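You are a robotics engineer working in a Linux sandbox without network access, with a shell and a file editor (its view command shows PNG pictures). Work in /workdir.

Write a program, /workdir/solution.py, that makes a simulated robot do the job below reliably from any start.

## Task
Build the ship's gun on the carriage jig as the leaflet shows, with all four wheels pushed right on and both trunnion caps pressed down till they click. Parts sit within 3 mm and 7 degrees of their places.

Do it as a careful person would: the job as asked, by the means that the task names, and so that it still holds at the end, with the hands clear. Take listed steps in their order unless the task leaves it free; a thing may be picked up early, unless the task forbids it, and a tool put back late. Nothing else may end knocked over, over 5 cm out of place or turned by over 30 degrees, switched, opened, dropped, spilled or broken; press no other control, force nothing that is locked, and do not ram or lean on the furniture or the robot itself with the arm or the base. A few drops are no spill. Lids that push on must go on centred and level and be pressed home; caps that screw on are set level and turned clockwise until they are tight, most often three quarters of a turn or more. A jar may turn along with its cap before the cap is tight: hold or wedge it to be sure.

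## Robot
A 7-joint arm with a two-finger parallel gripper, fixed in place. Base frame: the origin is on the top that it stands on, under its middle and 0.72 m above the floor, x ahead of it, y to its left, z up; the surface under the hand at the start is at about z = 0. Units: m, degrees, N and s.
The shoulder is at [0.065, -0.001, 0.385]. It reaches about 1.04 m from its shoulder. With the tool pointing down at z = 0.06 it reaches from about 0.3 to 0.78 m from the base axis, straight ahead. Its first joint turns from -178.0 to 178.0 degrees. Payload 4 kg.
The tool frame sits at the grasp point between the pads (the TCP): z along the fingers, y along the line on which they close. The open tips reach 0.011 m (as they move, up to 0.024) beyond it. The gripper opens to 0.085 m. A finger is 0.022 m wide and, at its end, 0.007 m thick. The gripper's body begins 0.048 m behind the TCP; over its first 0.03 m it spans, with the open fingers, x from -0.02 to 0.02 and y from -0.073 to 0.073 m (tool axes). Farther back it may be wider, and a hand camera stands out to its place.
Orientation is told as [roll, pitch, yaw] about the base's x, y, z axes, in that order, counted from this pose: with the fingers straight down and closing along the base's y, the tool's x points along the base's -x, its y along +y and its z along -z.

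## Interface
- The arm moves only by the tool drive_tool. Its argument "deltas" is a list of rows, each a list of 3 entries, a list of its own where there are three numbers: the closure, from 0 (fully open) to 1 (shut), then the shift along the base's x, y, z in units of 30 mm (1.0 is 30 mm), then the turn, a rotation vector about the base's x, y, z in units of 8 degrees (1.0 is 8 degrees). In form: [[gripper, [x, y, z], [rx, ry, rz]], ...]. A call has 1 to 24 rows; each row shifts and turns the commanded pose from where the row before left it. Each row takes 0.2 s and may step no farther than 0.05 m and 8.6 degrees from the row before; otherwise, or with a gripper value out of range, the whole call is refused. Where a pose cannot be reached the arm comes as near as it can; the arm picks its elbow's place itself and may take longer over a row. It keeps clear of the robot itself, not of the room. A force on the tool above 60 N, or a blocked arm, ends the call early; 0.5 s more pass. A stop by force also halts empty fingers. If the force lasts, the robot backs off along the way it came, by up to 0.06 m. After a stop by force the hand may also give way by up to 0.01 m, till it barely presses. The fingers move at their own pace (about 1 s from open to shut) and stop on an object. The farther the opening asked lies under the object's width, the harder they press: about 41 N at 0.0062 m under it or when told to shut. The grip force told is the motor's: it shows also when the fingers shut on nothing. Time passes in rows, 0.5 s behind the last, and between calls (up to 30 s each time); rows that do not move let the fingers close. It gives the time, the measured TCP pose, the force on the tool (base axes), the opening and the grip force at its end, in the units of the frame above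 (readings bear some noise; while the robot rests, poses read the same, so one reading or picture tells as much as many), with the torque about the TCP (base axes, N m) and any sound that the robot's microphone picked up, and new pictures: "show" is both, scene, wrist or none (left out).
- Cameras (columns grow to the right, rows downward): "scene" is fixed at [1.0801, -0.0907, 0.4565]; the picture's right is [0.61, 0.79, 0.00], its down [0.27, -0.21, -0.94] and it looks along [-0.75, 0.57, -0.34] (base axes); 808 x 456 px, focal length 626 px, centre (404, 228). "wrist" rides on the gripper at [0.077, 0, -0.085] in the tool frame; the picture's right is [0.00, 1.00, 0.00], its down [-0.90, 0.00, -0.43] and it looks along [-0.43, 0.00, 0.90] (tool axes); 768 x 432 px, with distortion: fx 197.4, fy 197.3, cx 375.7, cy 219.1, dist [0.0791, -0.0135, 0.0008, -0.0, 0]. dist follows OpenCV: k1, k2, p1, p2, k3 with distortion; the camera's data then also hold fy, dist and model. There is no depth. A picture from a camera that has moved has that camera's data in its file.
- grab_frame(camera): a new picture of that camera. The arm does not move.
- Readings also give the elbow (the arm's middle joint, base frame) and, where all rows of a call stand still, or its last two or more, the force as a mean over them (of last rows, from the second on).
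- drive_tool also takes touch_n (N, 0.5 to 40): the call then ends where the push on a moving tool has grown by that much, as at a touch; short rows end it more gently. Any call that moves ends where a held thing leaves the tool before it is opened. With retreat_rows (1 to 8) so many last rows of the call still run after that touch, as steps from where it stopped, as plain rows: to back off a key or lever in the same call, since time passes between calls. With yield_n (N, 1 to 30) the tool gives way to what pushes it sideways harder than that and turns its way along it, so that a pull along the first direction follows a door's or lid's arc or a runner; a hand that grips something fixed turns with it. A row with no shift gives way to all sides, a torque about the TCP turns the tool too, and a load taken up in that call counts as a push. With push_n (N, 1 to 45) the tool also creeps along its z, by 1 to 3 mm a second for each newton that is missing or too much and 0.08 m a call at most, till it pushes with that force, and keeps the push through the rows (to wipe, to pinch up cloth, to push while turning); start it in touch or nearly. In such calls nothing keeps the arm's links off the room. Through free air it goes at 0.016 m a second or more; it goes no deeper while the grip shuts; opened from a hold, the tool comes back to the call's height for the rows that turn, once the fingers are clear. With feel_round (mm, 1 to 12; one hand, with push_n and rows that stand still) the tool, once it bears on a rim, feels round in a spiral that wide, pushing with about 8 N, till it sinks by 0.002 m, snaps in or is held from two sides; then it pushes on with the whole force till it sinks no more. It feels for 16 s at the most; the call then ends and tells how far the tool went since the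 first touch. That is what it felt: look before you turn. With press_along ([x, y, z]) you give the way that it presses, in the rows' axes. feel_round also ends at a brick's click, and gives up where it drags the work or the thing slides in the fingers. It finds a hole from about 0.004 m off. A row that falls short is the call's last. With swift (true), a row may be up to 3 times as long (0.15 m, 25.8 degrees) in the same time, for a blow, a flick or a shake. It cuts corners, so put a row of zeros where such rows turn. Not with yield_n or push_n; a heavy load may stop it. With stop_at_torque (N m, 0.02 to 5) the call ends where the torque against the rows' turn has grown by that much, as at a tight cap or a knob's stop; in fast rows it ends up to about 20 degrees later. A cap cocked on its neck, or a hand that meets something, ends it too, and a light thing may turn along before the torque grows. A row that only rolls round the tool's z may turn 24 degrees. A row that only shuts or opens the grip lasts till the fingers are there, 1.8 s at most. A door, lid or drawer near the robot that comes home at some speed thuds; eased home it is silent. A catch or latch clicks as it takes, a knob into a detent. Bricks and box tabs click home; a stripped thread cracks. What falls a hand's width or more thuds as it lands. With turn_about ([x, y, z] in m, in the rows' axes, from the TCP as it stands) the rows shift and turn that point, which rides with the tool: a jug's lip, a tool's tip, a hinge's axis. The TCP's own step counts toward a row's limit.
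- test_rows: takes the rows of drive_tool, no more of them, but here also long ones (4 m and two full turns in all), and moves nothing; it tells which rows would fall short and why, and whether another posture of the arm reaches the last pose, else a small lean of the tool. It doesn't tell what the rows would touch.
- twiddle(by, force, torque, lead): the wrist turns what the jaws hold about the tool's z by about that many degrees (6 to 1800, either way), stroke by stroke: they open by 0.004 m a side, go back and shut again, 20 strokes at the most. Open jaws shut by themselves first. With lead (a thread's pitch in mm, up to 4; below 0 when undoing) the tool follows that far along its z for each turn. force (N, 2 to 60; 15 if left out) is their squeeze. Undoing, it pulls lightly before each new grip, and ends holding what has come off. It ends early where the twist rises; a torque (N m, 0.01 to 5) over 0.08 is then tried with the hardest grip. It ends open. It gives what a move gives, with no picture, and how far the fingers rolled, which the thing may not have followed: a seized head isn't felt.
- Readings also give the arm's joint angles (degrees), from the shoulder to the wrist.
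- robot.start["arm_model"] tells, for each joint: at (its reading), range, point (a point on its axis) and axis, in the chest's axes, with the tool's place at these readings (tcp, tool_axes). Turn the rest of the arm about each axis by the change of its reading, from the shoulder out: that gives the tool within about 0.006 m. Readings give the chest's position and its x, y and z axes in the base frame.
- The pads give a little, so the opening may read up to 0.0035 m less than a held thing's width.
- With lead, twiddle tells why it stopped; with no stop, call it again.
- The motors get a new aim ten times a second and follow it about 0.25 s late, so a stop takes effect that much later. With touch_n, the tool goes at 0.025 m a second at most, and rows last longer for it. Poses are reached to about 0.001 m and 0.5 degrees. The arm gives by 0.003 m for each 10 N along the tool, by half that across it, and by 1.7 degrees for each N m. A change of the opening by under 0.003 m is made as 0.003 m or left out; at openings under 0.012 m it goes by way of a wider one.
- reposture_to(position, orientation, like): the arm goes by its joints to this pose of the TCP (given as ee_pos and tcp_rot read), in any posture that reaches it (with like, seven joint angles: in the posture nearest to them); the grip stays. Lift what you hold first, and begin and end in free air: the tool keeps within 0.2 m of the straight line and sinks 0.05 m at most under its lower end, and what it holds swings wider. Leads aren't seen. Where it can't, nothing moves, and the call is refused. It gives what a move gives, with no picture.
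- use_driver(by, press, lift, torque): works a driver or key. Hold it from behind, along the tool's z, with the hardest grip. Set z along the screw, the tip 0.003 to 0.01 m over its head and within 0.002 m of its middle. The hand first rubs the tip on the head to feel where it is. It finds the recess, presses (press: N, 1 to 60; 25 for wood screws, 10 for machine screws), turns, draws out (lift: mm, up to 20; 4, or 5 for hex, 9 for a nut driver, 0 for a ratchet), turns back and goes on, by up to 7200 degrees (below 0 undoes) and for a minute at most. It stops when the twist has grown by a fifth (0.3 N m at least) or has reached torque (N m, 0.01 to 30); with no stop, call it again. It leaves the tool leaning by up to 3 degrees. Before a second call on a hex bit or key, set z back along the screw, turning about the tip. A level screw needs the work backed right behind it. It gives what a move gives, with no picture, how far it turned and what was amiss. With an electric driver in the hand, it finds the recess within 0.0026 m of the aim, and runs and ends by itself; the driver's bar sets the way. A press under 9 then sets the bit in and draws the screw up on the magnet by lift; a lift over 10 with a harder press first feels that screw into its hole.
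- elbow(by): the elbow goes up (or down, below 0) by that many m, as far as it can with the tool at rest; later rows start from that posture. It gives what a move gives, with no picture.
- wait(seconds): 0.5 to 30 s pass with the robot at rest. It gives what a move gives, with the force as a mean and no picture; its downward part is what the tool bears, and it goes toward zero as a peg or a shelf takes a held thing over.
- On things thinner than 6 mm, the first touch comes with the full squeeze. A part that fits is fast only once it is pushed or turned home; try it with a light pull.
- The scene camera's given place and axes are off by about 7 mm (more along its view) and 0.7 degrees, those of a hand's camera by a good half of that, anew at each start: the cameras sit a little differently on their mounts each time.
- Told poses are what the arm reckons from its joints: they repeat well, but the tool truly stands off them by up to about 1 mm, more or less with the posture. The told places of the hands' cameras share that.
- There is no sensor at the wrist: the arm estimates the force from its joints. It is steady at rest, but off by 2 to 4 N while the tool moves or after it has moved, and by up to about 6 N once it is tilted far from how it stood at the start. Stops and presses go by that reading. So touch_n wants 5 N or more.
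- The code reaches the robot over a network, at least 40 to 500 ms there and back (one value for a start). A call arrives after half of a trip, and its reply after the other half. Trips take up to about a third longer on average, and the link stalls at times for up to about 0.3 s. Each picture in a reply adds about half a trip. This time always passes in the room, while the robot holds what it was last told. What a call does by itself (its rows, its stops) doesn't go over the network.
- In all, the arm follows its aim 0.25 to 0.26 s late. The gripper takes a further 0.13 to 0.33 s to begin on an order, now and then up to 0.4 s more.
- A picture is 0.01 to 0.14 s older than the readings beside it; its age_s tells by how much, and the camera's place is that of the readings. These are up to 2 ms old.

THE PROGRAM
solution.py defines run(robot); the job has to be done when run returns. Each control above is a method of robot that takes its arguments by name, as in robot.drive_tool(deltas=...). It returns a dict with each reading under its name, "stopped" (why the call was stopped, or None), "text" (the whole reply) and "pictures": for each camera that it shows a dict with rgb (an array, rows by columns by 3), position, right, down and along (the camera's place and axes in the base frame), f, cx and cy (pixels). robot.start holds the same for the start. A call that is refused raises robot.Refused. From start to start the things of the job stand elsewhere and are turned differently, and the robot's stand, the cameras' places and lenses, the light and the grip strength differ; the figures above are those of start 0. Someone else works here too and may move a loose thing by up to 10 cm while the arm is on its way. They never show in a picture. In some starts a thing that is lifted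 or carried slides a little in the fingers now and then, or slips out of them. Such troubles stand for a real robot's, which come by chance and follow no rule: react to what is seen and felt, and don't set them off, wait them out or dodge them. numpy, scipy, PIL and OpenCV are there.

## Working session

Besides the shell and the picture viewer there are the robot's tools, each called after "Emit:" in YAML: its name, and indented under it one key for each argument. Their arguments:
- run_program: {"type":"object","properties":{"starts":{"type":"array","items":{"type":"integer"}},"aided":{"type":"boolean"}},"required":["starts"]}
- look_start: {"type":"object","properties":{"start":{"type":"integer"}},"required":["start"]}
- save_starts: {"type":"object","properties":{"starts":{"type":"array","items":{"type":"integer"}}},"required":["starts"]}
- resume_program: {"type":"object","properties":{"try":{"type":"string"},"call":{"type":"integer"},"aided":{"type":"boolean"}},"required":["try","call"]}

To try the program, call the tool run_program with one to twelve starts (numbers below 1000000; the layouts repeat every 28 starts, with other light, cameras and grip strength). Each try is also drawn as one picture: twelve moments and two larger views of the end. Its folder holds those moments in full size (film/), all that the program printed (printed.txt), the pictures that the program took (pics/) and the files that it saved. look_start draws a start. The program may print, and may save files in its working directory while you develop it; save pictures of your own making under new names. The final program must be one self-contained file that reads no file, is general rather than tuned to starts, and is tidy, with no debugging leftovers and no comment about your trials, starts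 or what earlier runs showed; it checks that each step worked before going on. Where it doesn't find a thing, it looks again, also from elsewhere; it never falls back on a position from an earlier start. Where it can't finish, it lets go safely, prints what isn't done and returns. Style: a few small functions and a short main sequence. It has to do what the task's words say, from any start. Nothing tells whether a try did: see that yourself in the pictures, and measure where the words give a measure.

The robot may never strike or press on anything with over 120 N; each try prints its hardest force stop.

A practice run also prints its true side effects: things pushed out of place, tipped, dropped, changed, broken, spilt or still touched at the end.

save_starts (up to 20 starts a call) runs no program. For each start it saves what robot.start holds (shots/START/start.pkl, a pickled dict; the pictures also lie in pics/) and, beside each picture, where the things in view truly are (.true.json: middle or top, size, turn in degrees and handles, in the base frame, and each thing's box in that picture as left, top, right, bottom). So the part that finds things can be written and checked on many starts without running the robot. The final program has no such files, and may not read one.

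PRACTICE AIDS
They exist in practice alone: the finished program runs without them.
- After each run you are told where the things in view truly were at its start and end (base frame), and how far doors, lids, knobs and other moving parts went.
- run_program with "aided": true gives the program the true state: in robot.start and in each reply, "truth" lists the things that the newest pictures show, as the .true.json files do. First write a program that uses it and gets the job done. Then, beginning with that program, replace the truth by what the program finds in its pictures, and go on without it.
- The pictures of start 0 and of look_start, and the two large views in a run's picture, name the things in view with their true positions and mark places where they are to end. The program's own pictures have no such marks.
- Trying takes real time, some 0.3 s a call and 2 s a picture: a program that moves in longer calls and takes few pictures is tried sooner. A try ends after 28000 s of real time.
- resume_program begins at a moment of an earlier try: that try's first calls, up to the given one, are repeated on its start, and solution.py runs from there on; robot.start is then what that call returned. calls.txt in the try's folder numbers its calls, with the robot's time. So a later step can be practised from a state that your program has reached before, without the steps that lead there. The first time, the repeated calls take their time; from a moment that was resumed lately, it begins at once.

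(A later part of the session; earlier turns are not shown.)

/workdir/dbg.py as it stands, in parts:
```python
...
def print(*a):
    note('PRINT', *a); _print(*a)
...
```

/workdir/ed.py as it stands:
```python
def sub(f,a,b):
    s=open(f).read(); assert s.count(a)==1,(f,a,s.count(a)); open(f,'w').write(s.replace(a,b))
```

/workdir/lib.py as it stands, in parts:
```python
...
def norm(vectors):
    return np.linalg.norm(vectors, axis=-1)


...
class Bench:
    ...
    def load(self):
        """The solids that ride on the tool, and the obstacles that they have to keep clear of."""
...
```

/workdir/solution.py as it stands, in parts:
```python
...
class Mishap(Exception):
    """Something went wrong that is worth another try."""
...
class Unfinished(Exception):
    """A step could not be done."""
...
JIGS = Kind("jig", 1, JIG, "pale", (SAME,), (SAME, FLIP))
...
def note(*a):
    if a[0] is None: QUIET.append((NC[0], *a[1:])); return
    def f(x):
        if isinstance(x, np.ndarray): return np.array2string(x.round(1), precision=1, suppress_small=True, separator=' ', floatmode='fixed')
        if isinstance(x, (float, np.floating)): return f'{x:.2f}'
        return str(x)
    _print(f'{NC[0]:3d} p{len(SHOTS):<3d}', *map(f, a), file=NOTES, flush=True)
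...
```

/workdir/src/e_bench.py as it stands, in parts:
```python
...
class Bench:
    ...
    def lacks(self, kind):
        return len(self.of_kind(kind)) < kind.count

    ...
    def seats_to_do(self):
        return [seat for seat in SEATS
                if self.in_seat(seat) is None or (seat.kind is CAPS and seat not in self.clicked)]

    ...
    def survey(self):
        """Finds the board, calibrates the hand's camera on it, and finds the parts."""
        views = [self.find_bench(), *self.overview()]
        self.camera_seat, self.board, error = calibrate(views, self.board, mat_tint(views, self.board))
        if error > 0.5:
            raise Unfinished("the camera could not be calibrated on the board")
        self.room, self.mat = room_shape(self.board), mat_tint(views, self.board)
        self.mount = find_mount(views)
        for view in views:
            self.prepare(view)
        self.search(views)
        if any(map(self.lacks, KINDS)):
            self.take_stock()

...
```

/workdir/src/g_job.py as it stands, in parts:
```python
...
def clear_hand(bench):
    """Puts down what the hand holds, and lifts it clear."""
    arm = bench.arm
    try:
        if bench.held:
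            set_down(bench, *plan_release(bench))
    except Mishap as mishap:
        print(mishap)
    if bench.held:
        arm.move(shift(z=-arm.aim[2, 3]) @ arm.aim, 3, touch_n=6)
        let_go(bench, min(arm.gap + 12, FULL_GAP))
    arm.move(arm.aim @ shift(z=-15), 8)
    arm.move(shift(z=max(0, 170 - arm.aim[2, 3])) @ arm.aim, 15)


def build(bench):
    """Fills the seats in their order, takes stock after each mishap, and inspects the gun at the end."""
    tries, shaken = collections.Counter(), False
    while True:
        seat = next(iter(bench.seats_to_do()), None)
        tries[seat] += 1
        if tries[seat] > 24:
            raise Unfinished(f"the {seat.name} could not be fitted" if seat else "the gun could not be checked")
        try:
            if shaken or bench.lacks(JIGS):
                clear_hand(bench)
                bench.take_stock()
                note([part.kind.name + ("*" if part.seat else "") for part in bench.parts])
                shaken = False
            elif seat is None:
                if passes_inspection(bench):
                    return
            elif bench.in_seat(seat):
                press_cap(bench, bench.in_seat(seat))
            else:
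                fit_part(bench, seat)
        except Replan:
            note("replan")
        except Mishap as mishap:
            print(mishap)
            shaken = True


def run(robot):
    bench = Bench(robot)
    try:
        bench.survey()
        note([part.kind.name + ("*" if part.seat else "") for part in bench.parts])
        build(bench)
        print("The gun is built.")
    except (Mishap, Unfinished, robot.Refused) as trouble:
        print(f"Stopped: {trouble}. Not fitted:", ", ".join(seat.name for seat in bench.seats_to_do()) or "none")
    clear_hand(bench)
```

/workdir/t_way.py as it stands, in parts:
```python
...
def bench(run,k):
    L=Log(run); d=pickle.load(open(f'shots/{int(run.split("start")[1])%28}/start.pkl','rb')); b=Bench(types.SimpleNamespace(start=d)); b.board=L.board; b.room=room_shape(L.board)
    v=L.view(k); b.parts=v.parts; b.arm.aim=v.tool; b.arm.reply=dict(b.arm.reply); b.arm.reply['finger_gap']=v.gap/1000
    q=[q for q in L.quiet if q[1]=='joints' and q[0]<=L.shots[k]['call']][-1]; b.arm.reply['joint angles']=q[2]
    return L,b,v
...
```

Emit:
run_program:
  starts: [76,68,45,30,92,67,51,88,83,103]
  aided: true

```text
start 76: the program ran to its end; ended at 825 s after 527 calls; force stops 0; side effects: none; picture: runs/039_start76/film.png
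truly, at the start (base frame, m): axletree middle [0.307, 0.118, 0.019], turned -83.0 degrees; carriage cheek middle [0.18, 0.184, 0.036], turned 90.0 degrees; axletree middle [0.474, 0.35, 0.007], turned -6.0 degrees; carriage cheek middle [0.235, 0.184, 0.036], turned 90.0 degrees; carriage wheel middle [0.276, 0.565, 0.024], turned 17.0 degrees; carriage wheel middle [0.289, 0.644, 0.024], turned -109.0 degrees; carriage wheel middle [0.439, 0.568, 0.024], turned 61.0 degrees; carriage wheel middle [0.431, 0.637, 0.024], turned -49.0 degrees; quoin middle [0.361, 0.369, 0.021], turned -64.0 degrees; gun barrel middle [0.21, 0.623, 0.028], turned 90.0 degrees; trunnion cap middle [0.33, 0.675, 0.021], turned 90.0 degrees; trunnion cap middle [0.385, 0.675, 0.021], turned 90.0 degrees; carriage jig middle [0.255, 0.4, 0.027], turned 90.0 degrees; gun carriage board middle [0.29, 0.4, 0.014], turned 90.0 degrees; gun carriage leaflet middle [-0.044, 0.437, 0.133], turned 93.0 degrees
truly, at the end (base frame, m): axletree middle [0.255, 0.444, 0.044], turned -90.0 degrees; carriage cheek middle [0.276, 0.399, 0.071], turned 90.0 degrees; axletree middle [0.255, 0.356, 0.044], turned 90.0 degrees; carriage cheek middle [0.235, 0.399, 0.071], turned 90.0 degrees; carriage wheel middle [0.22, 0.444, 0.043], turned -90.0 degrees; carriage wheel middle [0.29, 0.356, 0.044], turned -90.0 degrees; carriage wheel middle [0.29, 0.444, 0.043], turned 90.0 degrees; carriage wheel middle [0.22, 0.356, 0.043], turned -90.0 degrees; quoin middle [0.255, 0.351, 0.06], turned 90.0 degrees; gun barrel middle [0.256, 0.43, 0.087], turned 90.0 degrees; trunnion cap middle [0.235, 0.436, 0.096], turned 90.0 degrees; trunnion cap middle [0.276, 0.436, 0.096], turned -90.0 degrees; carriage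 jig middle [0.255, 0.4, 0.027], turned 90.0 degrees; gun carriage board middle [0.29, 0.4, 0.014], turned 90.0 degrees; gun carriage leaflet middle [-0.044, 0.437, 0.133], turned 93.0 degrees
The gun is built.
real 1267 cpu 135 calls 527 pics 143

start 68: the program ran to its end; ended at 952 s after 650 calls; force stops 0; side effects: none; picture: runs/039_start68/film.png
truly, at the start (base frame, m): axletree middle [0.728, 0.385, 0.019], turned 6.0 degrees; carriage cheek middle [0.616, 0.33, 0.036], turned 180.0 degrees; axletree middle [0.734, 0.572, 0.017], turned 130.0 degrees; carriage cheek middle [0.616, 0.385, 0.036], turned 180.0 degrees; carriage wheel middle [0.26, 0.48, 0.024], turned 180.0 degrees; carriage wheel middle [0.198, 0.48, 0.024], turned 180.0 degrees; carriage wheel middle [0.26, 0.535, 0.024], turned 180.0 degrees; carriage wheel middle [0.198, 0.535, 0.024], turned 180.0 degrees; quoin middle [0.446, 0.494, 0.021], turned -86.0 degrees; gun barrel middle [0.203, 0.294, 0.022], turned 7.0 degrees; trunnion cap middle [0.125, 0.48, 0.021], turned 180.0 degrees; trunnion cap middle [0.125, 0.535, 0.021], turned 180.0 degrees; carriage jig middle [0.4, 0.405, 0.027], turned 180.0 degrees; gun carriage board middle [0.4, 0.44, 0.014], turned 180.0 degrees; gun carriage leaflet middle [0.391, 0.117, 0.133], turned -175.0 degrees
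truly, at the end (base frame, m): axletree middle [0.357, 0.405, 0.044], turned -180.0 degrees; carriage cheek middle [0.401, 0.385, 0.071], turned -180.0 degrees; axletree middle [0.445, 0.406, 0.044], turned -180.0 degrees; carriage cheek middle [0.401, 0.425, 0.071], turned -180.0 degrees; carriage wheel middle [0.356, 0.44, 0.044], turned -180.0 degrees; carriage wheel middle [0.445, 0.371, 0.043], turned -180.0 degrees; carriage wheel middle [0.444, 0.441, 0.043], turned -180.0 degrees; carriage wheel middle [0.357, 0.369, 0.044], turned -180.0 degrees; quoin middle [0.45, 0.405, 0.06], turned -180.0 degrees; gun barrel middle [0.371, 0.404, 0.087], turned -180.0 degrees; trunnion cap middle [0.364, 0.425, 0.096], turned 180.0 degrees; trunnion cap middle [0.364, 0.385, 0.096], turned -179.0 degrees; carriage jig middle [0.4, 0.405, 0.027], turned -180.0 degrees; gun carriage board middle [0.4, 0.44, 0.014], turned -180.0 degrees; gun carriage leaflet middle [0.391, 0.117, 0.133], turned -175.0 degrees
The gun is built.
real 1557 cpu 161 calls 650 pics 175

start 45: the program ran to its end; ended at 672 s after 469 calls; force stops 0; side effects: none; picture: runs/039_start45/film.png
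truly, at the start (base frame, m): axletree middle [0.344, 0.582, 0.019], turned 6.0 degrees; carriage cheek middle [0.616, 0.33, 0.036], turned 180.0 degrees; axletree middle [0.493, 0.598, 0.019], turned 91.0 degrees; carriage cheek middle [0.616, 0.385, 0.036], turned 180.0 degrees; carriage wheel middle [0.26, 0.48, 0.024], turned -180.0 degrees; carriage wheel middle [0.198, 0.48, 0.024], turned -180.0 degrees; carriage wheel middle [0.247, 0.558, 0.024], turned -97.0 degrees; carriage wheel middle [0.167, 0.567, 0.024], turned 68.0 degrees; quoin middle [0.693, 0.426, 0.021], turned 157.0 degrees; gun barrel middle [0.142, 0.335, 0.022], turned -86.0 degrees; trunnion cap middle [0.125, 0.48, 0.021], turned 180.0 degrees; trunnion cap middle [0.125, 0.535, 0.021], turned 180.0 degrees; carriage jig middle [0.4, 0.405, 0.027], turned 180.0 degrees; gun carriage board middle [0.4, 0.44, 0.014], turned 180.0 degrees; gun carriage leaflet middle [0.429, 0.117, 0.133], turned 175.0 degrees
truly, at the end (base frame, m): axletree middle [0.356, 0.405, 0.044], turned 0.0 degrees; carriage cheek middle [0.402, 0.385, 0.071], turned 180.0 degrees; axletree middle [0.444, 0.405, 0.044], turned -180.0 degrees; carriage cheek middle [0.402, 0.426, 0.071], turned -180.0 degrees; carriage wheel middle [0.356, 0.37, 0.043], turned -180.0 degrees; carriage wheel middle [0.444, 0.37, 0.043], turned -180.0 degrees; carriage wheel middle [0.444, 0.44, 0.043], turned 0.0 degrees; carriage wheel middle [0.356, 0.44, 0.043], turned -180.0 degrees; quoin middle [0.449, 0.406, 0.06], turned -180.0 degrees; gun barrel middle [0.371, 0.406, 0.087], turned -180.0 degrees; trunnion cap middle [0.365, 0.385, 0.096], turned -180.0 degrees; trunnion cap middle [0.365, 0.426, 0.096], turned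 180.0 degrees; carriage jig middle [0.4, 0.405, 0.027], turned 180.0 degrees; gun carriage board middle [0.4, 0.44, 0.014], turned -180.0 degrees; gun carriage leaflet middle [0.429, 0.117, 0.133], turned 175.0 degrees
The gun is built.
real 1188 cpu 120 calls 469 pics 130

start 30: the program ran to its end; ended at 973 s after 605 calls; force stops 0; side effects: none; picture: runs/039_start30/film.png
truly, at the start (base frame, m): axletree middle [0.478, 0.535, 0.007], turned 17.0 degrees; carriage cheek middle [0.18, 0.234, 0.036], turned 90.0 degrees; axletree middle [0.424, 0.409, 0.019], turned -44.0 degrees; carriage cheek middle [0.235, 0.234, 0.036], turned 90.0 degrees; carriage wheel middle [0.33, 0.59, 0.024], turned 90.0 degrees; carriage wheel middle [0.293, 0.662, 0.024], turned 85.0 degrees; carriage wheel middle [0.385, 0.59, 0.024], turned 90.0 degrees; carriage wheel middle [0.441, 0.7, 0.024], turned -60.0 degrees; quoin middle [0.387, 0.174, 0.021], turned 67.0 degrees; gun barrel middle [0.21, 0.673, 0.028], turned 90.0 degrees; trunnion cap middle [0.33, 0.725, 0.021], turned 90.0 degrees; trunnion cap middle [0.385, 0.725, 0.021], turned 90.0 degrees; gun carriage leaflet middle [-0.026, 0.496, 0.133], turned 93.0 degrees; carriage jig middle [0.255, 0.45, 0.027], turned 90.0 degrees; gun carriage board middle [0.29, 0.45, 0.014], turned 90.0 degrees
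truly, at the end (base frame, m): axletree middle [0.255, 0.406, 0.044], turned -90.0 degrees; carriage cheek middle [0.276, 0.449, 0.071], turned 90.0 degrees; axletree middle [0.255, 0.494, 0.044], turned -90.0 degrees; carriage cheek middle [0.235, 0.449, 0.071], turned 90.0 degrees; carriage wheel middle [0.22, 0.494, 0.043], turned 90.0 degrees; carriage wheel middle [0.29, 0.494, 0.043], turned -90.0 degrees; carriage wheel middle [0.291, 0.406, 0.044], turned -90.0 degrees; carriage wheel middle [0.22, 0.406, 0.043], turned -90.0 degrees; quoin middle [0.255, 0.401, 0.06], turned 90.0 degrees; gun barrel middle [0.255, 0.479, 0.087], turned 90.0 degrees; trunnion cap middle [0.276, 0.486, 0.096], turned -89.0 degrees; trunnion cap middle [0.235, 0.486, 0.096], turned 90.0 degrees; carriage jig middle [0.255, 0.45, 0.027], turned 90.0 degrees; gun carriage board middle [0.29, 0.45, 0.014], turned 90.0 degrees; gun carriage leaflet middle [-0.026, 0.496, 0.133], turned 93.0 degrees
the trunnion cap slipped out of the fingers
The gun is built.
real 1571 cpu 158 calls 605 pics 175

start 92: the program ran to its end; ended at 960 s after 547 calls; force stops 0; side effects: none; picture: runs/039_start92/film.png
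truly, at the start (base frame, m): axletree middle [0.416, 0.312, 0.007], turned -173.0 degrees; carriage cheek middle [0.13, 0.234, 0.036], turned 90.0 degrees; axletree middle [0.202, 0.111, 0.019], turned 107.0 degrees; carriage cheek middle [0.185, 0.234, 0.036], turned 90.0 degrees; carriage wheel middle [0.28, 0.59, 0.024], turned 90.0 degrees; carriage wheel middle [0.247, 0.71, 0.024], turned -148.0 degrees; carriage wheel middle [0.396, 0.608, 0.024], turned 111.0 degrees; carriage wheel middle [0.335, 0.652, 0.024], turned 90.0 degrees; quoin middle [0.33, 0.355, 0.021], turned 93.0 degrees; gun barrel middle [0.16, 0.673, 0.028], turned 90.0 degrees; trunnion cap middle [0.28, 0.725, 0.021], turned 90.0 degrees; trunnion cap middle [0.335, 0.725, 0.021], turned 90.0 degrees; carriage jig middle [0.205, 0.45, 0.027], turned 90.0 degrees; gun carriage board middle [0.24, 0.45, 0.014], turned 90.0 degrees
truly, at the end (base frame, m): axletree middle [0.205, 0.406, 0.044], turned 90.0 degrees; carriage cheek middle [0.225, 0.449, 0.071], turned 90.0 degrees; axletree middle [0.205, 0.494, 0.044], turned 90.0 degrees; carriage cheek middle [0.185, 0.449, 0.071], turned 90.0 degrees; carriage wheel middle [0.24, 0.494, 0.043], turned 90.0 degrees; carriage wheel middle [0.17, 0.406, 0.043], turned -90.0 degrees; carriage wheel middle [0.17, 0.494, 0.043], turned 90.0 degrees; carriage wheel middle [0.24, 0.406, 0.043], turned -90.0 degrees; quoin middle [0.205, 0.401, 0.06], turned 90.0 degrees; gun barrel middle [0.204, 0.48, 0.087], turned 90.0 degrees; trunnion cap middle [0.185, 0.486, 0.096], turned 90.0 degrees; trunnion cap middle [0.225, 0.486, 0.096], turned -89.0 degrees; carriage jig middle [0.205, 0.45, 0.027], turned 90.0 degrees; gun carriage board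 middle [0.24, 0.45, 0.014], turned 90.0 degrees; gun carriage leaflet middle [-0.057, 0.527, 0.133], turned 92.0 degrees
the barrel slipped out of the fingers
The gun is built.
real 1475 cpu 144 calls 547 pics 160

start 67: the program ran to its end; ended at 1008 s after 682 calls; force stops 0; side effects: none; picture: runs/039_start67/film.png
truly, at the start (base frame, m): axletree middle [0.522, 0.158, 0.007], turned 98.0 degrees; carriage cheek middle [0.23, 0.184, 0.036], turned 90.0 degrees; axletree middle [0.397, 0.398, 0.019], turned -153.0 degrees; carriage cheek middle [0.285, 0.184, 0.036], turned 90.0 degrees; carriage wheel middle [0.34, 0.546, 0.024], turned 160.0 degrees; carriage wheel middle [0.353, 0.649, 0.024], turned 101.0 degrees; carriage wheel middle [0.435, 0.54, 0.024], turned 90.0 degrees; carriage wheel middle [0.464, 0.616, 0.024], turned -76.0 degrees; quoin middle [0.47, 0.326, 0.021], turned -169.0 degrees; gun barrel middle [0.26, 0.623, 0.028], turned 90.0 degrees; trunnion cap middle [0.38, 0.675, 0.021], turned 90.0 degrees; trunnion cap middle [0.435, 0.675, 0.021], turned 90.0 degrees
truly, at the end (base frame, m): axletree middle [0.305, 0.444, 0.044], turned 90.0 degrees; carriage cheek middle [0.325, 0.399, 0.071], turned 90.0 degrees; axletree middle [0.305, 0.356, 0.044], turned 90.0 degrees; carriage cheek middle [0.285, 0.399, 0.071], turned 90.0 degrees; carriage wheel middle [0.34, 0.356, 0.044], turned 90.0 degrees; carriage wheel middle [0.34, 0.444, 0.043], turned -90.0 degrees; carriage wheel middle [0.27, 0.356, 0.044], turned 90.0 degrees; carriage wheel middle [0.27, 0.444, 0.043], turned -90.0 degrees; quoin middle [0.305, 0.351, 0.06], turned 90.0 degrees; gun barrel middle [0.305, 0.43, 0.087],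 turned 90.0 degrees; trunnion cap middle [0.285, 0.436, 0.096], turned -90.0 degrees; trunnion cap middle [0.325, 0.436, 0.096], turned -90.0 degrees; carriage jig middle [0.305, 0.4, 0.027], turned 90.0 degrees; gun carriage board middle [0.34, 0.4, 0.014], turned 90.0 degrees; gun carriage leaflet middle [0.029, 0.491, 0.133], turned 82.0 degrees
the axletree slipped out of the fingers
the cheek slipped out of the fingers
the barrel slipped out of the fingers
The gun is built.
real 1542 cpu 170 calls 682 pics 205

start 51: the program ran to its end; ended at 905 s after 560 calls; force stops 0; side effects: none; picture: runs/039_start51/film.png
truly, at the start (base frame, m): axletree middle [0.413, 0.507, 0.015], turned -165.0 degrees; carriage cheek middle [0.13, 0.234, 0.036], turned 90.0 degrees; axletree middle [0.421, 0.282, 0.007], turned -2.0 degrees; carriage cheek middle [0.185, 0.234, 0.036], turned 90.0 degrees; carriage wheel middle [0.28, 0.59, 0.024], turned 90.0 degrees; carriage wheel middle [0.237, 0.66, 0.024], turned -118.0 degrees; carriage wheel middle [0.335, 0.59, 0.024], turned 90.0 degrees; carriage wheel middle [0.379, 0.68, 0.024], turned 159.0 degrees; quoin middle [0.235, 0.314, 0.021], turned -34.0 degrees; gun barrel middle [0.16, 0.673, 0.028], turned 90.0 degrees; trunnion cap middle [0.28, 0.725, 0.021], turned 90.0 degrees; trunnion cap middle [0.335, 0.725, 0.021], turned 90.0 degrees; gun carriage board middle [0.24, 0.45, 0.014], turned 90.0 degrees; carriage jig middle [0.205, 0.45, 0.027], turned 90.0 degrees
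truly, at the end (base frame, m): axletree middle [0.205, 0.494, 0.044], turned 90.0 degrees; carriage cheek middle [0.226, 0.449, 0.071], turned 90.0 degrees; axletree middle [0.205, 0.406, 0.044], turned 90.0 degrees; carriage cheek middle [0.185, 0.449, 0.071], turned 90.0 degrees; carriage wheel middle [0.24, 0.406, 0.043], turned 90.0 degrees; carriage wheel middle [0.241, 0.494, 0.043], turned 90.0 degrees; carriage wheel middle [0.17, 0.406, 0.043], turned -90.0 degrees; carriage wheel middle [0.17, 0.494, 0.043], turned 90.0 degrees; quoin middle [0.206, 0.401, 0.06], turned 90.0 degrees; gun barrel middle [0.205, 0.479, 0.087], turned 90.0 degrees; trunnion cap middle [0.226, 0.486, 0.096], turned -90.0 degrees; trunnion cap middle [0.185, 0.486, 0.096], turned 90.0 degrees; carriage jig middle [0.205, 0.45, 0.027], turned 90.0 degrees; gun carriage board middle [0.24, 0.45, 0.014], turned 90.0 degrees; gun carriage leaflet middle [-0.077, 0.502, 0.133], turned 99.0 degrees
the arm was stopped on its way
The gun is built.
real 1431 cpu 141 calls 560 pics 154

start 88: the program ran to its end; ended at 1097 s after 610 calls; force stops 0; side effects: none; picture: runs/039_start88/film.png
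truly, at the start (base frame, m): axletree middle [0.706, 0.497, 0.019], turned -80.0 degrees; carriage cheek middle [0.616, 0.33, 0.036], turned -180.0 degrees; axletree middle [0.586, 0.58, 0.019], turned -126.0 degrees; carriage cheek middle [0.616, 0.385, 0.036], turned -180.0 degrees; carriage wheel middle [0.237, 0.445, 0.024], turned -24.0 degrees; carriage wheel middle [0.198, 0.48, 0.024], turned 180.0 degrees; carriage wheel middle [0.239, 0.64, 0.005], turned 164.0 degrees; carriage wheel middle [0.198, 0.535, 0.024], turned 180.0 degrees; quoin middle [0.399, 0.584, 0.021], turned -142.0 degrees; gun barrel middle [0.176, 0.36, 0.028], turned -180.0 degrees; trunnion cap middle [0.125, 0.48, 0.021], turned 180.0 degrees; trunnion cap middle [0.125, 0.535, 0.021], turned 180.0 degrees; gun carriage leaflet middle [0.501, 0.138, 0.133], turned -176.0 degrees; carriage jig middle [0.4, 0.405, 0.027], turned 180.0 degrees; gun carriage board middle [0.4, 0.44, 0.014], turned 180.0 degrees
truly, at the end (base frame, m): axletree middle [0.357, 0.406, 0.044], turned 180.0 degrees; carriage cheek middle [0.402, 0.385, 0.071], turned 180.0 degrees; axletree middle [0.445, 0.406, 0.044], turned 180.0 degrees; carriage cheek middle [0.402, 0.426, 0.071], turned 180.0 degrees; carriage wheel middle [0.357, 0.441, 0.043], turned 0.0 degrees; carriage wheel middle [0.445, 0.441, 0.043], turned 180.0 degrees; carriage wheel middle [0.444, 0.37, 0.043], turned 180.0 degrees; carriage wheel middle [0.357, 0.37, 0.043], turned 180.0 degrees; quoin middle [0.449, 0.406, 0.06], turned -180.0 degrees; gun barrel middle [0.371, 0.406, 0.087], turned 180.0 degrees; trunnion cap middle [0.365, 0.426, 0.096], turned 180.0 degrees; trunnion cap middle [0.365, 0.384, 0.096], turned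 180.0 degrees; carriage jig middle [0.4, 0.405, 0.027], turned -180.0 degrees; gun carriage board middle [0.4, 0.44, 0.014], turned -180.0 degrees; gun carriage leaflet middle [0.501, 0.138, 0.133], turned -176.0 degrees
the cheek slipped out of the fingers
The gun is built.
real 1580 cpu 149 calls 610 pics 172

start 83: the program ran to its end; ended at 888 s after 487 calls; force stops 0; side effects: none; picture: runs/039_start83/film.png
truly, at the start (base frame, m): axletree middle [0.619, 0.511, 0.015], turned 30.0 degrees; carriage cheek middle [0.616, 0.23, 0.036], turned 180.0 degrees; axletree middle [0.465, 0.504, 0.016], turned 142.0 degrees; carriage cheek middle [0.616, 0.285, 0.036], turned 180.0 degrees; carriage wheel middle [0.26, 0.38, 0.024], turned 180.0 degrees; carriage wheel middle [0.175, 0.352, 0.024], turned -171.0 degrees; carriage wheel middle [0.239, 0.475, 0.024], turned 53.0 degrees; carriage wheel middle [0.176, 0.488, 0.024], turned 122.0 degrees; quoin middle [0.72, 0.409, 0.021], turned -87.0 degrees; gun barrel middle [0.214, 0.244, 0.022], turned 161.0 degrees; trunnion cap middle [0.125, 0.38, 0.021], turned 180.0 degrees; trunnion cap middle [0.125, 0.435, 0.021], turned -180.0 degrees; carriage jig middle [0.4, 0.305, 0.027], turned 180.0 degrees; gun carriage board middle [0.4, 0.34, 0.014], turned 180.0 degrees
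truly, at the end (base frame, m): axletree middle [0.444, 0.305, 0.044], turned 0.0 degrees; carriage cheek middle [0.402, 0.325, 0.071], turned -180.0 degrees; axletree middle [0.356, 0.305, 0.044], turned 180.0 degrees; carriage cheek middle [0.402, 0.285, 0.071], turned 180.0 degrees; carriage wheel middle [0.356, 0.27, 0.043], turned 0.0 degrees; carriage wheel middle [0.444, 0.27, 0.043], turned 180.0 degrees; carriage wheel middle [0.356, 0.34, 0.043], turned 180.0 degrees; carriage wheel middle [0.444, 0.34, 0.043], turned 180.0 degrees; quoin middle [0.449, 0.305, 0.06], turned -180.0 degrees; gun barrel middle [0.371, 0.306, 0.087], turned 180.0 degrees; trunnion cap middle [0.365, 0.325, 0.096], turned 179.0 degrees; trunnion cap middle [0.365, 0.285, 0.096], turned -180.0 degrees; carriage jig middle [0.4, 0.305, 0.027], turned 180.0 degrees; gun carriage board middle [0.4, 0.34, 0.014], turned 180.0 degrees; gun carriage leaflet middle [0.464, 0.042, 0.133], turned -180.0 degrees
The gun is built.
real 1339 cpu 129 calls 487 pics 136

start 103: the program ran to its end; ended at 748 s after 514 calls; force stops 0; side effects: none; picture: runs/039_start103/film.png
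truly, at the start (base frame, m): axletree middle [0.489, 0.532, 0.019], turned 21.0 degrees; carriage cheek middle [0.23, 0.184, 0.036], turned 90.0 degrees; axletree middle [0.433, 0.162, 0.019], turned 73.0 degrees; carriage cheek middle [0.285, 0.184, 0.036], turned 90.0 degrees; carriage wheel middle [0.38, 0.54, 0.024], turned 90.0 degrees; carriage wheel middle [0.336, 0.626, 0.024], turned -129.0 degrees; carriage wheel middle [0.435, 0.54, 0.024], turned 90.0 degrees; carriage wheel middle [0.471, 0.629, 0.024], turned 129.0 degrees; quoin middle [0.39, 0.036, 0.011], turned -171.0 degrees; gun barrel middle [0.26, 0.623, 0.028], turned 90.0 degrees; trunnion cap middle [0.38, 0.675, 0.021], turned 90.0 degrees; trunnion cap middle [0.435, 0.675, 0.021], turned 90.0 degrees; gun carriage leaflet middle [0.047, 0.465, 0.133], turned 87.0 degrees; carriage jig middle [0.305, 0.4, 0.027], turned 90.0 degrees; gun carriage board middle [0.34, 0.4, 0.014], turned 90.0 degrees
truly, at the end (base frame, m): axletree middle [0.305, 0.356, 0.044], turned -90.0 degrees; carriage cheek middle [0.325, 0.399, 0.071], turned 90.0 degrees; axletree middle [0.305, 0.444, 0.044], turned 90.0 degrees; carriage cheek middle [0.285, 0.399, 0.071], turned 90.0 degrees; carriage wheel middle [0.34, 0.356, 0.044], turned 90.0 degrees; carriage wheel middle [0.34, 0.444, 0.043], turned -90.0 degrees; carriage wheel middle [0.27, 0.356, 0.044], turned 90.0 degrees; carriage wheel middle [0.27, 0.444, 0.043], turned 90.0 degrees; quoin middle [0.305, 0.351, 0.06], turned 90.0 degrees; gun barrel middle [0.305, 0.43, 0.087], turned 90.0 degrees; trunnion cap middle [0.284, 0.436, 0.096], turned -90.0 degrees; trunnion cap middle [0.325, 0.436, 0.096], turned -90.0 degrees; carriage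 jig middle [0.305, 0.4, 0.027], turned 90.0 degrees; gun carriage board middle [0.34, 0.4, 0.014], turned 90.0 degrees; gun carriage leaflet middle [0.047, 0.465, 0.133], turned 87.0 degrees
The gun is built.
real 1276 cpu 130 calls 514 pics 143
```

```bash
cd /workdir; export OMP_NUM_THREADS=1 OPENBLAS_NUM_THREADS=1; ls runs/039_start51; for d in runs/039_*; do echo $d $(grep HEARD $d/x_notes.txt | awk '{print $4 $5 $6}' | tr '\n' ' ') $(grep -c replan $d/x_notes.txt) $(grep -cE ' (regrip|drag) ' $d/x_notes.txt); done; grep -B6 -A6 "stopped on its way" runs/039_start51/x_notes.txt | cut -c1-260 | grep -v check; python3 - <<'E'
import pickle,glob,numpy as np
for f in sorted(glob.glob('runs/039_*/x_log.pkl')):
    L=pickle.load(open(f,'rb')); J=[q for q in L['quiet'] if q[1]=='joints']
    F=np.array([np.linalg.norm(q[4]) for q in J]); print(f[5:17], np.sort(F)[-4:].round(), J[-1][3], J[-1][5])
E
```

```text
calls.txt
film
film.png
pics
printed.txt
solution.py
x_jig.pkl
x_log.pkl
x_notes.txt
runs/039_start103 'snap' 'snap' 0 3
runs/039_start30 'thud' 'snap' 'snap' 0 5
runs/039_start45 'snap' 'snap' 0 1
runs/039_start51 'snap' 'snap' 0 3
runs/039_start67 'snap' 'snap' 0 4
runs/039_start68 'snap' 'snap' 0 2
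runs/039_start76 'snap' 'snap' 0 3
runs/039_start83 'snap' 'snap' 0 2
runs/039_start88 'snap' 'snap' 0 4
runs/039_start92 'snap' 'snap' 0 3
276 p81    stays [0.1 0.0 0.2] 0.61
280 p82    slid [ 0.0  0.0 -0.0  0.0  0.1  0.0] 0.69 TRUE [-0.0  0.5  0.1 -0.3]
280 p82    stays [ 0.1 -0.0  0.1] 0.64
288 p83    jig [ 0.2 -0.2  0.4] 0.56 1
288 p83    at [-0.1  0.1 -0.3] [-3.4 -0.7  0.6]
298 p84  !! [0.2278, 0.4106, 0.1375] [0.3, 0.2, 0.1] None [69.3, 37.5, 2.3, 112.7, 176.5, -24.0, 174.3]  can: row 10 (row 10: joint 5, 7 at its end (1 is at the shoulder); short by 0.001 m and 3.0 degrees
298 p84  PRINT the arm was stopped on its way
321 p93    jig [-0.1 -0.0 -0.2] 0.69 1
039_start103 [14. 15. 17. 19.] [0.2571, 0.3762, 0.1691] 0.0
039_start30/ [ 7. 11. 11. 12.] [0.2075, 0.4259, 0.1682] 0.0
039_start45/ [ 9. 10. 11. 14.] [0.4236, 0.3579, 0.1676] 0.0
039_start51/ [ 9.  9.  9. 11.] [0.1563, 0.4262, 0.1697] 0.0
039_start67/ [ 7.  9.  9. 10.] [0.2573, 0.3756, 0.1698] 0.0
039_start68/ [10. 10. 12. 13.] [0.4283, 0.4452, 0.1704] 0.0454
039_start76/ [ 7.  8. 10. 12.] [0.2067, 0.377, 0.1693] 0.0
039_start83/ [ 8.  8.  8. 10.] [0.4241, 0.2587, 0.1681] 0.0
039_start88/ [17. 20. 23. 25.] [0.4254, 0.3588, 0.1685] 0.0
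039_start92/ [8. 8. 9. 9.] [0.1572, 0.4254, 0.1692] 0.0
```

```bash
cd /workdir && cat src/c_view.py; grep -n "note(" src/*.py | wc -l; awk 'length>110' src/*.py | grep -v "note(" | wc -l; python3 -m pyflakes lib.py 2>&1 | head -5
```

```text
# ---------------------------------------------------------------- pictures

@lru_cache(None)
def lens_maps(fx, fy, cx, cy, distortion, size):
    matrix = np.array([[fx, 0, cx], [0, fy, cy], [0, 0, 1]])
    return cv2.initUndistortRectifyMap(matrix, np.array(distortion), None, matrix, size, cv2.CV_32FC1)


def sample(image, pixels):
    """The image's values at an array of (column, row) places."""
    grid = pixels.reshape(len(pixels), -1, 2).astype(np.float32)
    values = cv2.remap(image, grid, None, cv2.INTER_LINEAR, borderMode=cv2.BORDER_REPLICATE)
    return values.reshape(pixels.shape[:-1] + image.shape[2:])


class View:
    """An undistorted picture, with the camera's pose and the hand's."""

    def __init__(self, picture, tool=None, gap=FULL_GAP):
        self.focal = np.array([picture["f"], picture.get("fy", picture["f"])])
        self.centre = np.array([picture["cx"], picture["cy"]])
        self.size = picture["rgb"].shape[1::-1]
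        maps = lens_maps(*self.focal, *self.centre, tuple(picture.get("dist", [0] * 5)), self.size)
        self.rgb = cv2.remap(picture["rgb"].astype(np.float32), *maps, cv2.INTER_CUBIC)
        self.told = shift(*np.multiply(picture["position"], 1000))
        axes = np.transpose([picture["right"], picture["down"], picture["along"]])
        self.told[:3, :3] = Rotation.from_matrix(axes).as_matrix()
        self.camera, self.tool, self.gap = self.told, tool, gap
        self.inside = ((maps[0] > 2) & (maps[0] < self.size[0] - 3)
                       & (maps[1] > 2) & (maps[1] < self.size[1] - 3))
        self.clear = self.inside.astype(np.float32)
        red, green, blue = np.log(cv2.GaussianBlur(self.rgb, (0, 0), 0.7).clip(0) + 4).transpose(2, 0, 1)
        self.tint = np.dstack([red - green, green - blue, green])

    def project(self, points, camera=None):
        local = apply(inv(self.camera if camera is None else camera), points)
        return local[..., :2] / np.maximum(local[..., 2:], 5) * self.focal + self.centre

    def on_level(self, pixels, height):
        """The points at a height that are seen at the pixels."""
        flat = (pixels - self.centre) / self.focal
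        rays = np.insert(flat, 2, 1, axis=-1) @ self.camera[:3, :3].T
        return self.camera[:3, 3] + rays * ((self.camera[2, 3] - height)
                                            / np.maximum(-rays[..., 2:], 1e-3))

    def sees(self, points):
        """Which points lie in the picture and are not behind the hand."""
        pixels = self.project(points)
        inside = ((pixels > 0) & (pixels < np.array(self.size) - 1)).all(-1)
        ahead = apply(inv(self.camera), points)[..., 2] > 10
        return inside & ahead & (sample(self.clear, pixels) > 0.99)

    def mask_hand(self):
        self.clear = self.inside.astype(np.float32)
        for piece in hand_shape(round(self.gap)).pieces[:9]:
            outline = cv2.convexHull(self.project(apply(self.tool, piece)).astype(np.float32))
            cv2.fillConvexPoly(self.clear, (outline * 16).astype(np.int32), 0, shift=4)


# ---------------------------------------------------------------- the board

def find_board(view):
    """The board's rough pose: the rectangle that holds most blue, with the red cheeks at -x."""
    cell = 8.0
    ticks = np.arange(-1200, 1200, cell)
    ground = np.dstack([*np.meshgrid(ticks, ticks), np.full((len(ticks),) * 2, BOARD_THICKNESS)])
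    seen, tint = view.sees(ground), sample(view.tint, view.project(ground))
    tint -= np.median(view.tint, axis=(0, 1))
    blue = (-tint[..., 0] - tint[..., 1] > 0.2) & (tint[..., 2] > -1.1)
    votes = np.where(seen, np.where(blue, 1.0, -0.5), 0).astype(np.float32)
    best = (0, None)
    for yaw in np.arange(0, 180, 2.0):
        kernel = np.zeros((101, 101), np.float32)
        outline = cv2.boxPoints(((50, 50), tuple(2 * BOARD_HALF / cell - 1), yaw))
        cv2.fillConvexPoly(kernel, (outline * 16).astype(np.int32), 1, shift=4)
        _, score, _, (column, row) = cv2.minMaxLoc(cv2.filter2D(votes, -1, kernel) / kernel.sum())
        if score > best[0]:
            best = score, shift(ticks[column], ticks[row], BOARD_THICKNESS) @ turn(Z, yaw)
    score, board = best
    if score < 0.2:
        return None
    local = apply(inv(board), ground)
    red = seen & (tint[..., 0] - tint[..., 1] > 0.6) & (abs(local[..., :2]) < BOARD_HALF).all(-1)
    if not red.any():
        return None
    return board if np.median(local[red][:, 0]) < 0 else board @ turn(Z, 180)


def peaks(profiles):
    """The place, between samples, and the height of each row's highest value."""
    rows, top = np.arange(len(profiles)), profiles[:, 1:-1].argmax(1) + 1
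    before, at, after = (profiles[rows, top + k] for k in (-1, 0, 1))
    return top + (0.5 * (before - after) / np.minimum(before - 2 * at + after, -1e-9)).clip(-1, 1), at


def blur_rows(profiles, sigma):
    return cv2.GaussianBlur(profiles, (2 * int(3 * sigma) + 1, 1), sigma, borderType=cv2.BORDER_REPLICATE)


@lru_cache(None)
def board_lines(outline):
    """Points on the board's outline or on its grid lines, and the way across the line at each."""
    points, across = [], []
    for axis, other in ((X, Y), (Y, X)):
        half, other_half = BOARD_HALF @ axis[:2], BOARD_HALF @ other[:2]
        ticks = GRID * np.arange(-20, 21)
        lines = (-half, half) if outline else ticks[abs(ticks) < half - 10]
        for line, place in itertools.product(lines, ticks[abs(ticks + 10) < other_half - 8] + 10):
            points.append(line * axis + place * other)
            across.append(axis * (np.sign(line) if outline else 1))
    return np.array(points), np.array(across)


def board_marks(view, board, mat, reach, outline=False):
    """Finds the board's outline, or its grid lines, within reach of where they should be.

    Returns points on the lines, the pixels found for them, and the lines' normals in the picture.
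    """
    points, across = board_lines(outline)
    placed = apply(board, points)
    near = view.sees(placed) & (norm(placed - view.camera[:3, 3]) < (900 if outline else 330))
    if not near.any():
        return np.zeros((0, 3)), np.zeros((0, 2)), np.zeros((0, 2))
    points, across, along = points[near], across[near], np.cross(Z, across[near])
    steps = np.linspace(-reach, reach, 61)
    patch = apply(board, points[:, None, None] + steps[:, None, None] * across[:, None, None]
                  + np.linspace(-7, 7, 11)[:, None] * along[:, None, None])
    tint = sample(view.tint, view.project(patch)) - mat
    warmth = tint[..., 0] + tint[..., 1]
    if outline:
        place, height = peaks(np.gradient(blur_rows(warmth.clip(0.05, 0.27).mean(2), 1.0), axis=1))
        good = (height > 0.015) & (abs(np.median(warmth[:, :10], axis=(1, 2))) < 0.12)
    else:
        level = tint[..., 2].mean(2)
        place, height = peaks(blur_rows(level, 15 / reach) - blur_rows(level, 60 / reach))
        good = (height > 0.008) & (abs(warmth.mean(2)).max(1) < 0.12)
    good &= view.sees(patch).all((1, 2))
    found = points + np.interp(place, np.arange(61), steps)[:, None] * across
    pixels = view.project(apply(board, found))
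    tangents = unit(view.project(apply(board, found + along)) - pixels)
    return points[good], pixels[good], tangents[good] @ [[0, 1], [-1, 0]]


def mat_tint(views, board):
    spots = apply(board, 0.85 * board_lines(False)[0])
    return np.median(np.vstack([sample(view.tint, view.project(spots))[view.sees(spots)]
                                for view in views]), axis=0)


def mark_misses(view, marks, board, camera):
    points, pixels, normals = marks
    return ((view.project(apply(board, points), camera) - pixels) * normals).sum(1)


def calibrate(views, board, mat):
    """Fits the camera's seat on the hand and the board's pose to the views.

    Returns both, and the middling error in pixels that is left.
    """
    values = np.zeros(9)
    spread = np.array([10, 10, 10, 1, 1, 1, 100, 100, 10])

    def placed(values):
        return board @ shift(*values[6:8]) @ turn(Z, values[8])

    for reach, outline in ((45, True), (25, True), (12, True), (7, False), (4, False)):
        marks = [board_marks(view, placed(values), mat, reach, outline) for view in views]

        def errors(values):
            return np.concatenate([values / spread] + [
                mark_misses(view, found, placed(values), view.told @ nudge(values))
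                for view, found in zip(views, marks)])

        solution = least_squares(errors, values, loss="soft_l1", f_scale=1.0 if outline else 0.4)
        values = solution.x
        for view in views:
            view.camera = view.told @ nudge(values)
    error = np.median(abs(solution.fun)) if len(solution.fun) > 300 else np.inf
    return nudge(values), placed(values), error


def find_mount(views):
    """The camera's told pose on the tool. The readings' own level offset is left out."""
    rows = np.vstack([np.c_[view.tool[:3, :3], X, Y] for view in views])
    spans = np.concatenate([(view.told - view.tool)[:3, 3] for view in views])
    mount = shift(*np.linalg.lstsq(rows, spans, rcond=None)[0][:3])
    turned = Rotation.from_matrix([(inv(view.tool) @ view.told)[:3, :3] for view in views])
    mount[:3, :3] = turned.mean().as_matrix()
    return mount


def register(view, board, mat):
    """The camera's pose by the grid that the view shows. With little grid it stays as it is."""
    marks = board_marks(view, board, mat, 5)
    spread = np.array([4, 4, 4, 0.6, 0.6, 0.6])
    solution = least_squares(
        lambda values: np.r_[mark_misses(view, marks, board, view.camera @ nudge(values)), values / spread],
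        np.zeros(6), loss="soft_l1", f_scale=0.3)
    good = (abs(solution.fun) < 0.5).sum() > max(25, 0.6 * len(solution.fun))
    return view.camera @ nudge(solution.x * good)
21
15
python3.13: No module named pyflakes
```

```bash
cd /workdir && python3 - <<'E'
from ed import sub
sub('src/e_bench.py','raise Unfinished("the camera could not be calibrated on the board")','raise Mishap("the camera could not be calibrated on the board")')
sub('src/g_job.py','''            if shaken or bench.lacks(JIGS):
                clear_hand(bench)''','''            if bench.mat is None:
                bench.survey()
                note([part.kind.name + ("*" if part.seat else "") for part in bench.parts])
            elif shaken or bench.lacks(JIGS):
                clear_hand(bench)''')
sub('src/g_job.py','''        except Mishap as mishap:
            print(mishap)
            shaken = True
''','''        except (Mishap, bench.arm.robot.Refused) as mishap:
            print(mishap)
            shaken = True
''')
sub('src/g_job.py','''        bench.survey()
        note([part.kind.name + ("*" if part.seat else "") for part in bench.parts])
        build(bench)
        print("The gun is built.")
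    except (Mishap, Unfinished, robot.Refused) as trouble:
        print(f"Stopped: {trouble}. Not fitted:", ", ".join(seat.name for seat in bench.seats_to_do()) or "none")
''','''        build(bench)
        print("The gun is built.")
    except Exception as trouble:
        missing = ", ".join(seat.name for seat in bench.seats_to_do())
        print(f"Stopped: {trouble}. Not fitted: {missing or 'none'}.")
''')
sub('src/g_job.py','''    """Fills the seats in their order, takes stock after each mishap, and inspects the gun at the end."""''','''    """Surveys the bench, fills the seats in order, takes stock after each mishap, and inspects the gun."""''')
E
cat > final.sh <<'E'
#!/bin/bash
# the finished program: the sources without their note(...) lines
cd /workdir; cat $(LC_ALL=C ls src/*.py) | grep -vE '^\s*note\(' > solution.py
E
chmod +x final.sh; ./final.sh; grep -n "note" solution.py; awk 'length>110 {print FNR": "$0}' solution.py; python3 - <<'E'
import ast,re,collections
src=open('/workdir/solution.py').read(); t=ast.parse(src)
words=collections.Counter(re.findall(r'[A-Za-z_]\w*',src))
print('used once:',[w for w in {n.name for n in ast.walk(t) if isinstance(n,(ast.FunctionDef,ast.ClassDef))}|{n.id for n in ast.walk(t) if isinstance(n,ast.Name) and isinstance(n.ctx,ast.Store)}|{n.attr for n in ast.walk(t) if isinstance(n,ast.Attribute) and isinstance(n.ctx,ast.Store)}|{a.asname or a.name for n in ast.walk(t) if isinstance(n,(ast.Import,ast.ImportFrom)) for a in n.names} if words[w]==1])
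for f in ast.walk(t):
    if isinstance(f,ast.FunctionDef):
        st={n.id for n in ast.walk(f) if isinstance(n,ast.Name) and isinstance(n.ctx,ast.Store)}|{a.arg for a in f.args.args}
        ld={n.id for n in ast.walk(f) if isinstance(n,ast.Name) and isinstance(n.ctx,ast.Load)}
        u=st-ld-{'_','self'}
        if u: print(f.name,u)
print(sorted(((f.end_lineno-f.lineno+1,f.name) for f in ast.walk(t) if isinstance(f,ast.FunctionDef)),reverse=True)[:10])
E
```

```text
414:        """Takes note of where the tool is seen to be, evening out the readings' noise."""
480:             joints = np.array([heading(place - self.kinematics.base), 25, 0, 125, 135 * np.sign(roll), 0, spin])
933:     strip = line[:, :, None] + np.array([-0.8, 0, 0.8])[:, None] * (normals @ [[0, 1], [-1, 0]])[:, None, None]
1090:     return [levels[(agreed & (labels == k)).reshape(levels.shape[:2])].mean(0) for k in np.argsort(-stats[:, 4])
1182:             new_spins = Rotation.from_rotvec(random.normal(0, degrees, (count, 3)), degrees=True).as_matrix() @ spins
1186:             spins[better], places[better], scores[better] = new_spins[better], new_places[better], new_scores[better]
1454:         return any([self.adopt(pair, views) for pair in sorted(found, key=merit, reverse=True) if self.lacks(kind)])
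1473:             if other.seat or other.kind in (JIGS, part.kind) or support(other, views, self.others(other)) > 0.85 * score:
1529:         return score > max(0.25, 1.2 * support(cheek, views, others)) and apply(seen.pose - cheek.pose, tail)[2] > 1.8
1538:             rival, _ = identify(part.kind, part.middle, self.floor(part.middle), views, others, self.area(part.kind))
1675:     return plan_move(bench, part, goals, bench.jig.pose[:3, :3] @ seat.way * (part.kind.entry + 18), firm=True)
1682:     effort = ((norm((spots - bench.arm.kinematics.base)[:, :2]) - 500) / 35) ** 2 + norm(spots - part.middle) / 30
1704:         return next(filter(None, (plan_move(bench, part, goals, 20 * Z, firm=False) for goals in choices)), None)
1742:         return room - 0.15 * norm(part.middle + way - spot) - 15 * bench.failures_at(shift(*part.middle + way))
2091:             raise Unfinished(f"the {seat.name} could not be fitted" if seat else "the gun could not be checked")Traceback (most recent call last):
  File "<stdin>", line 2, in <module>
    return compile(source, filename, mode, flags,
                   _feature_version=feature_version, optimize=optimize)
  File "<unknown>", line 2107
    except (Mishap, bench.arm.robot.Refused) as mishap:
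    ^^^^^^
IndentationError: expected an indented block after 'except' statement on line 2106
```

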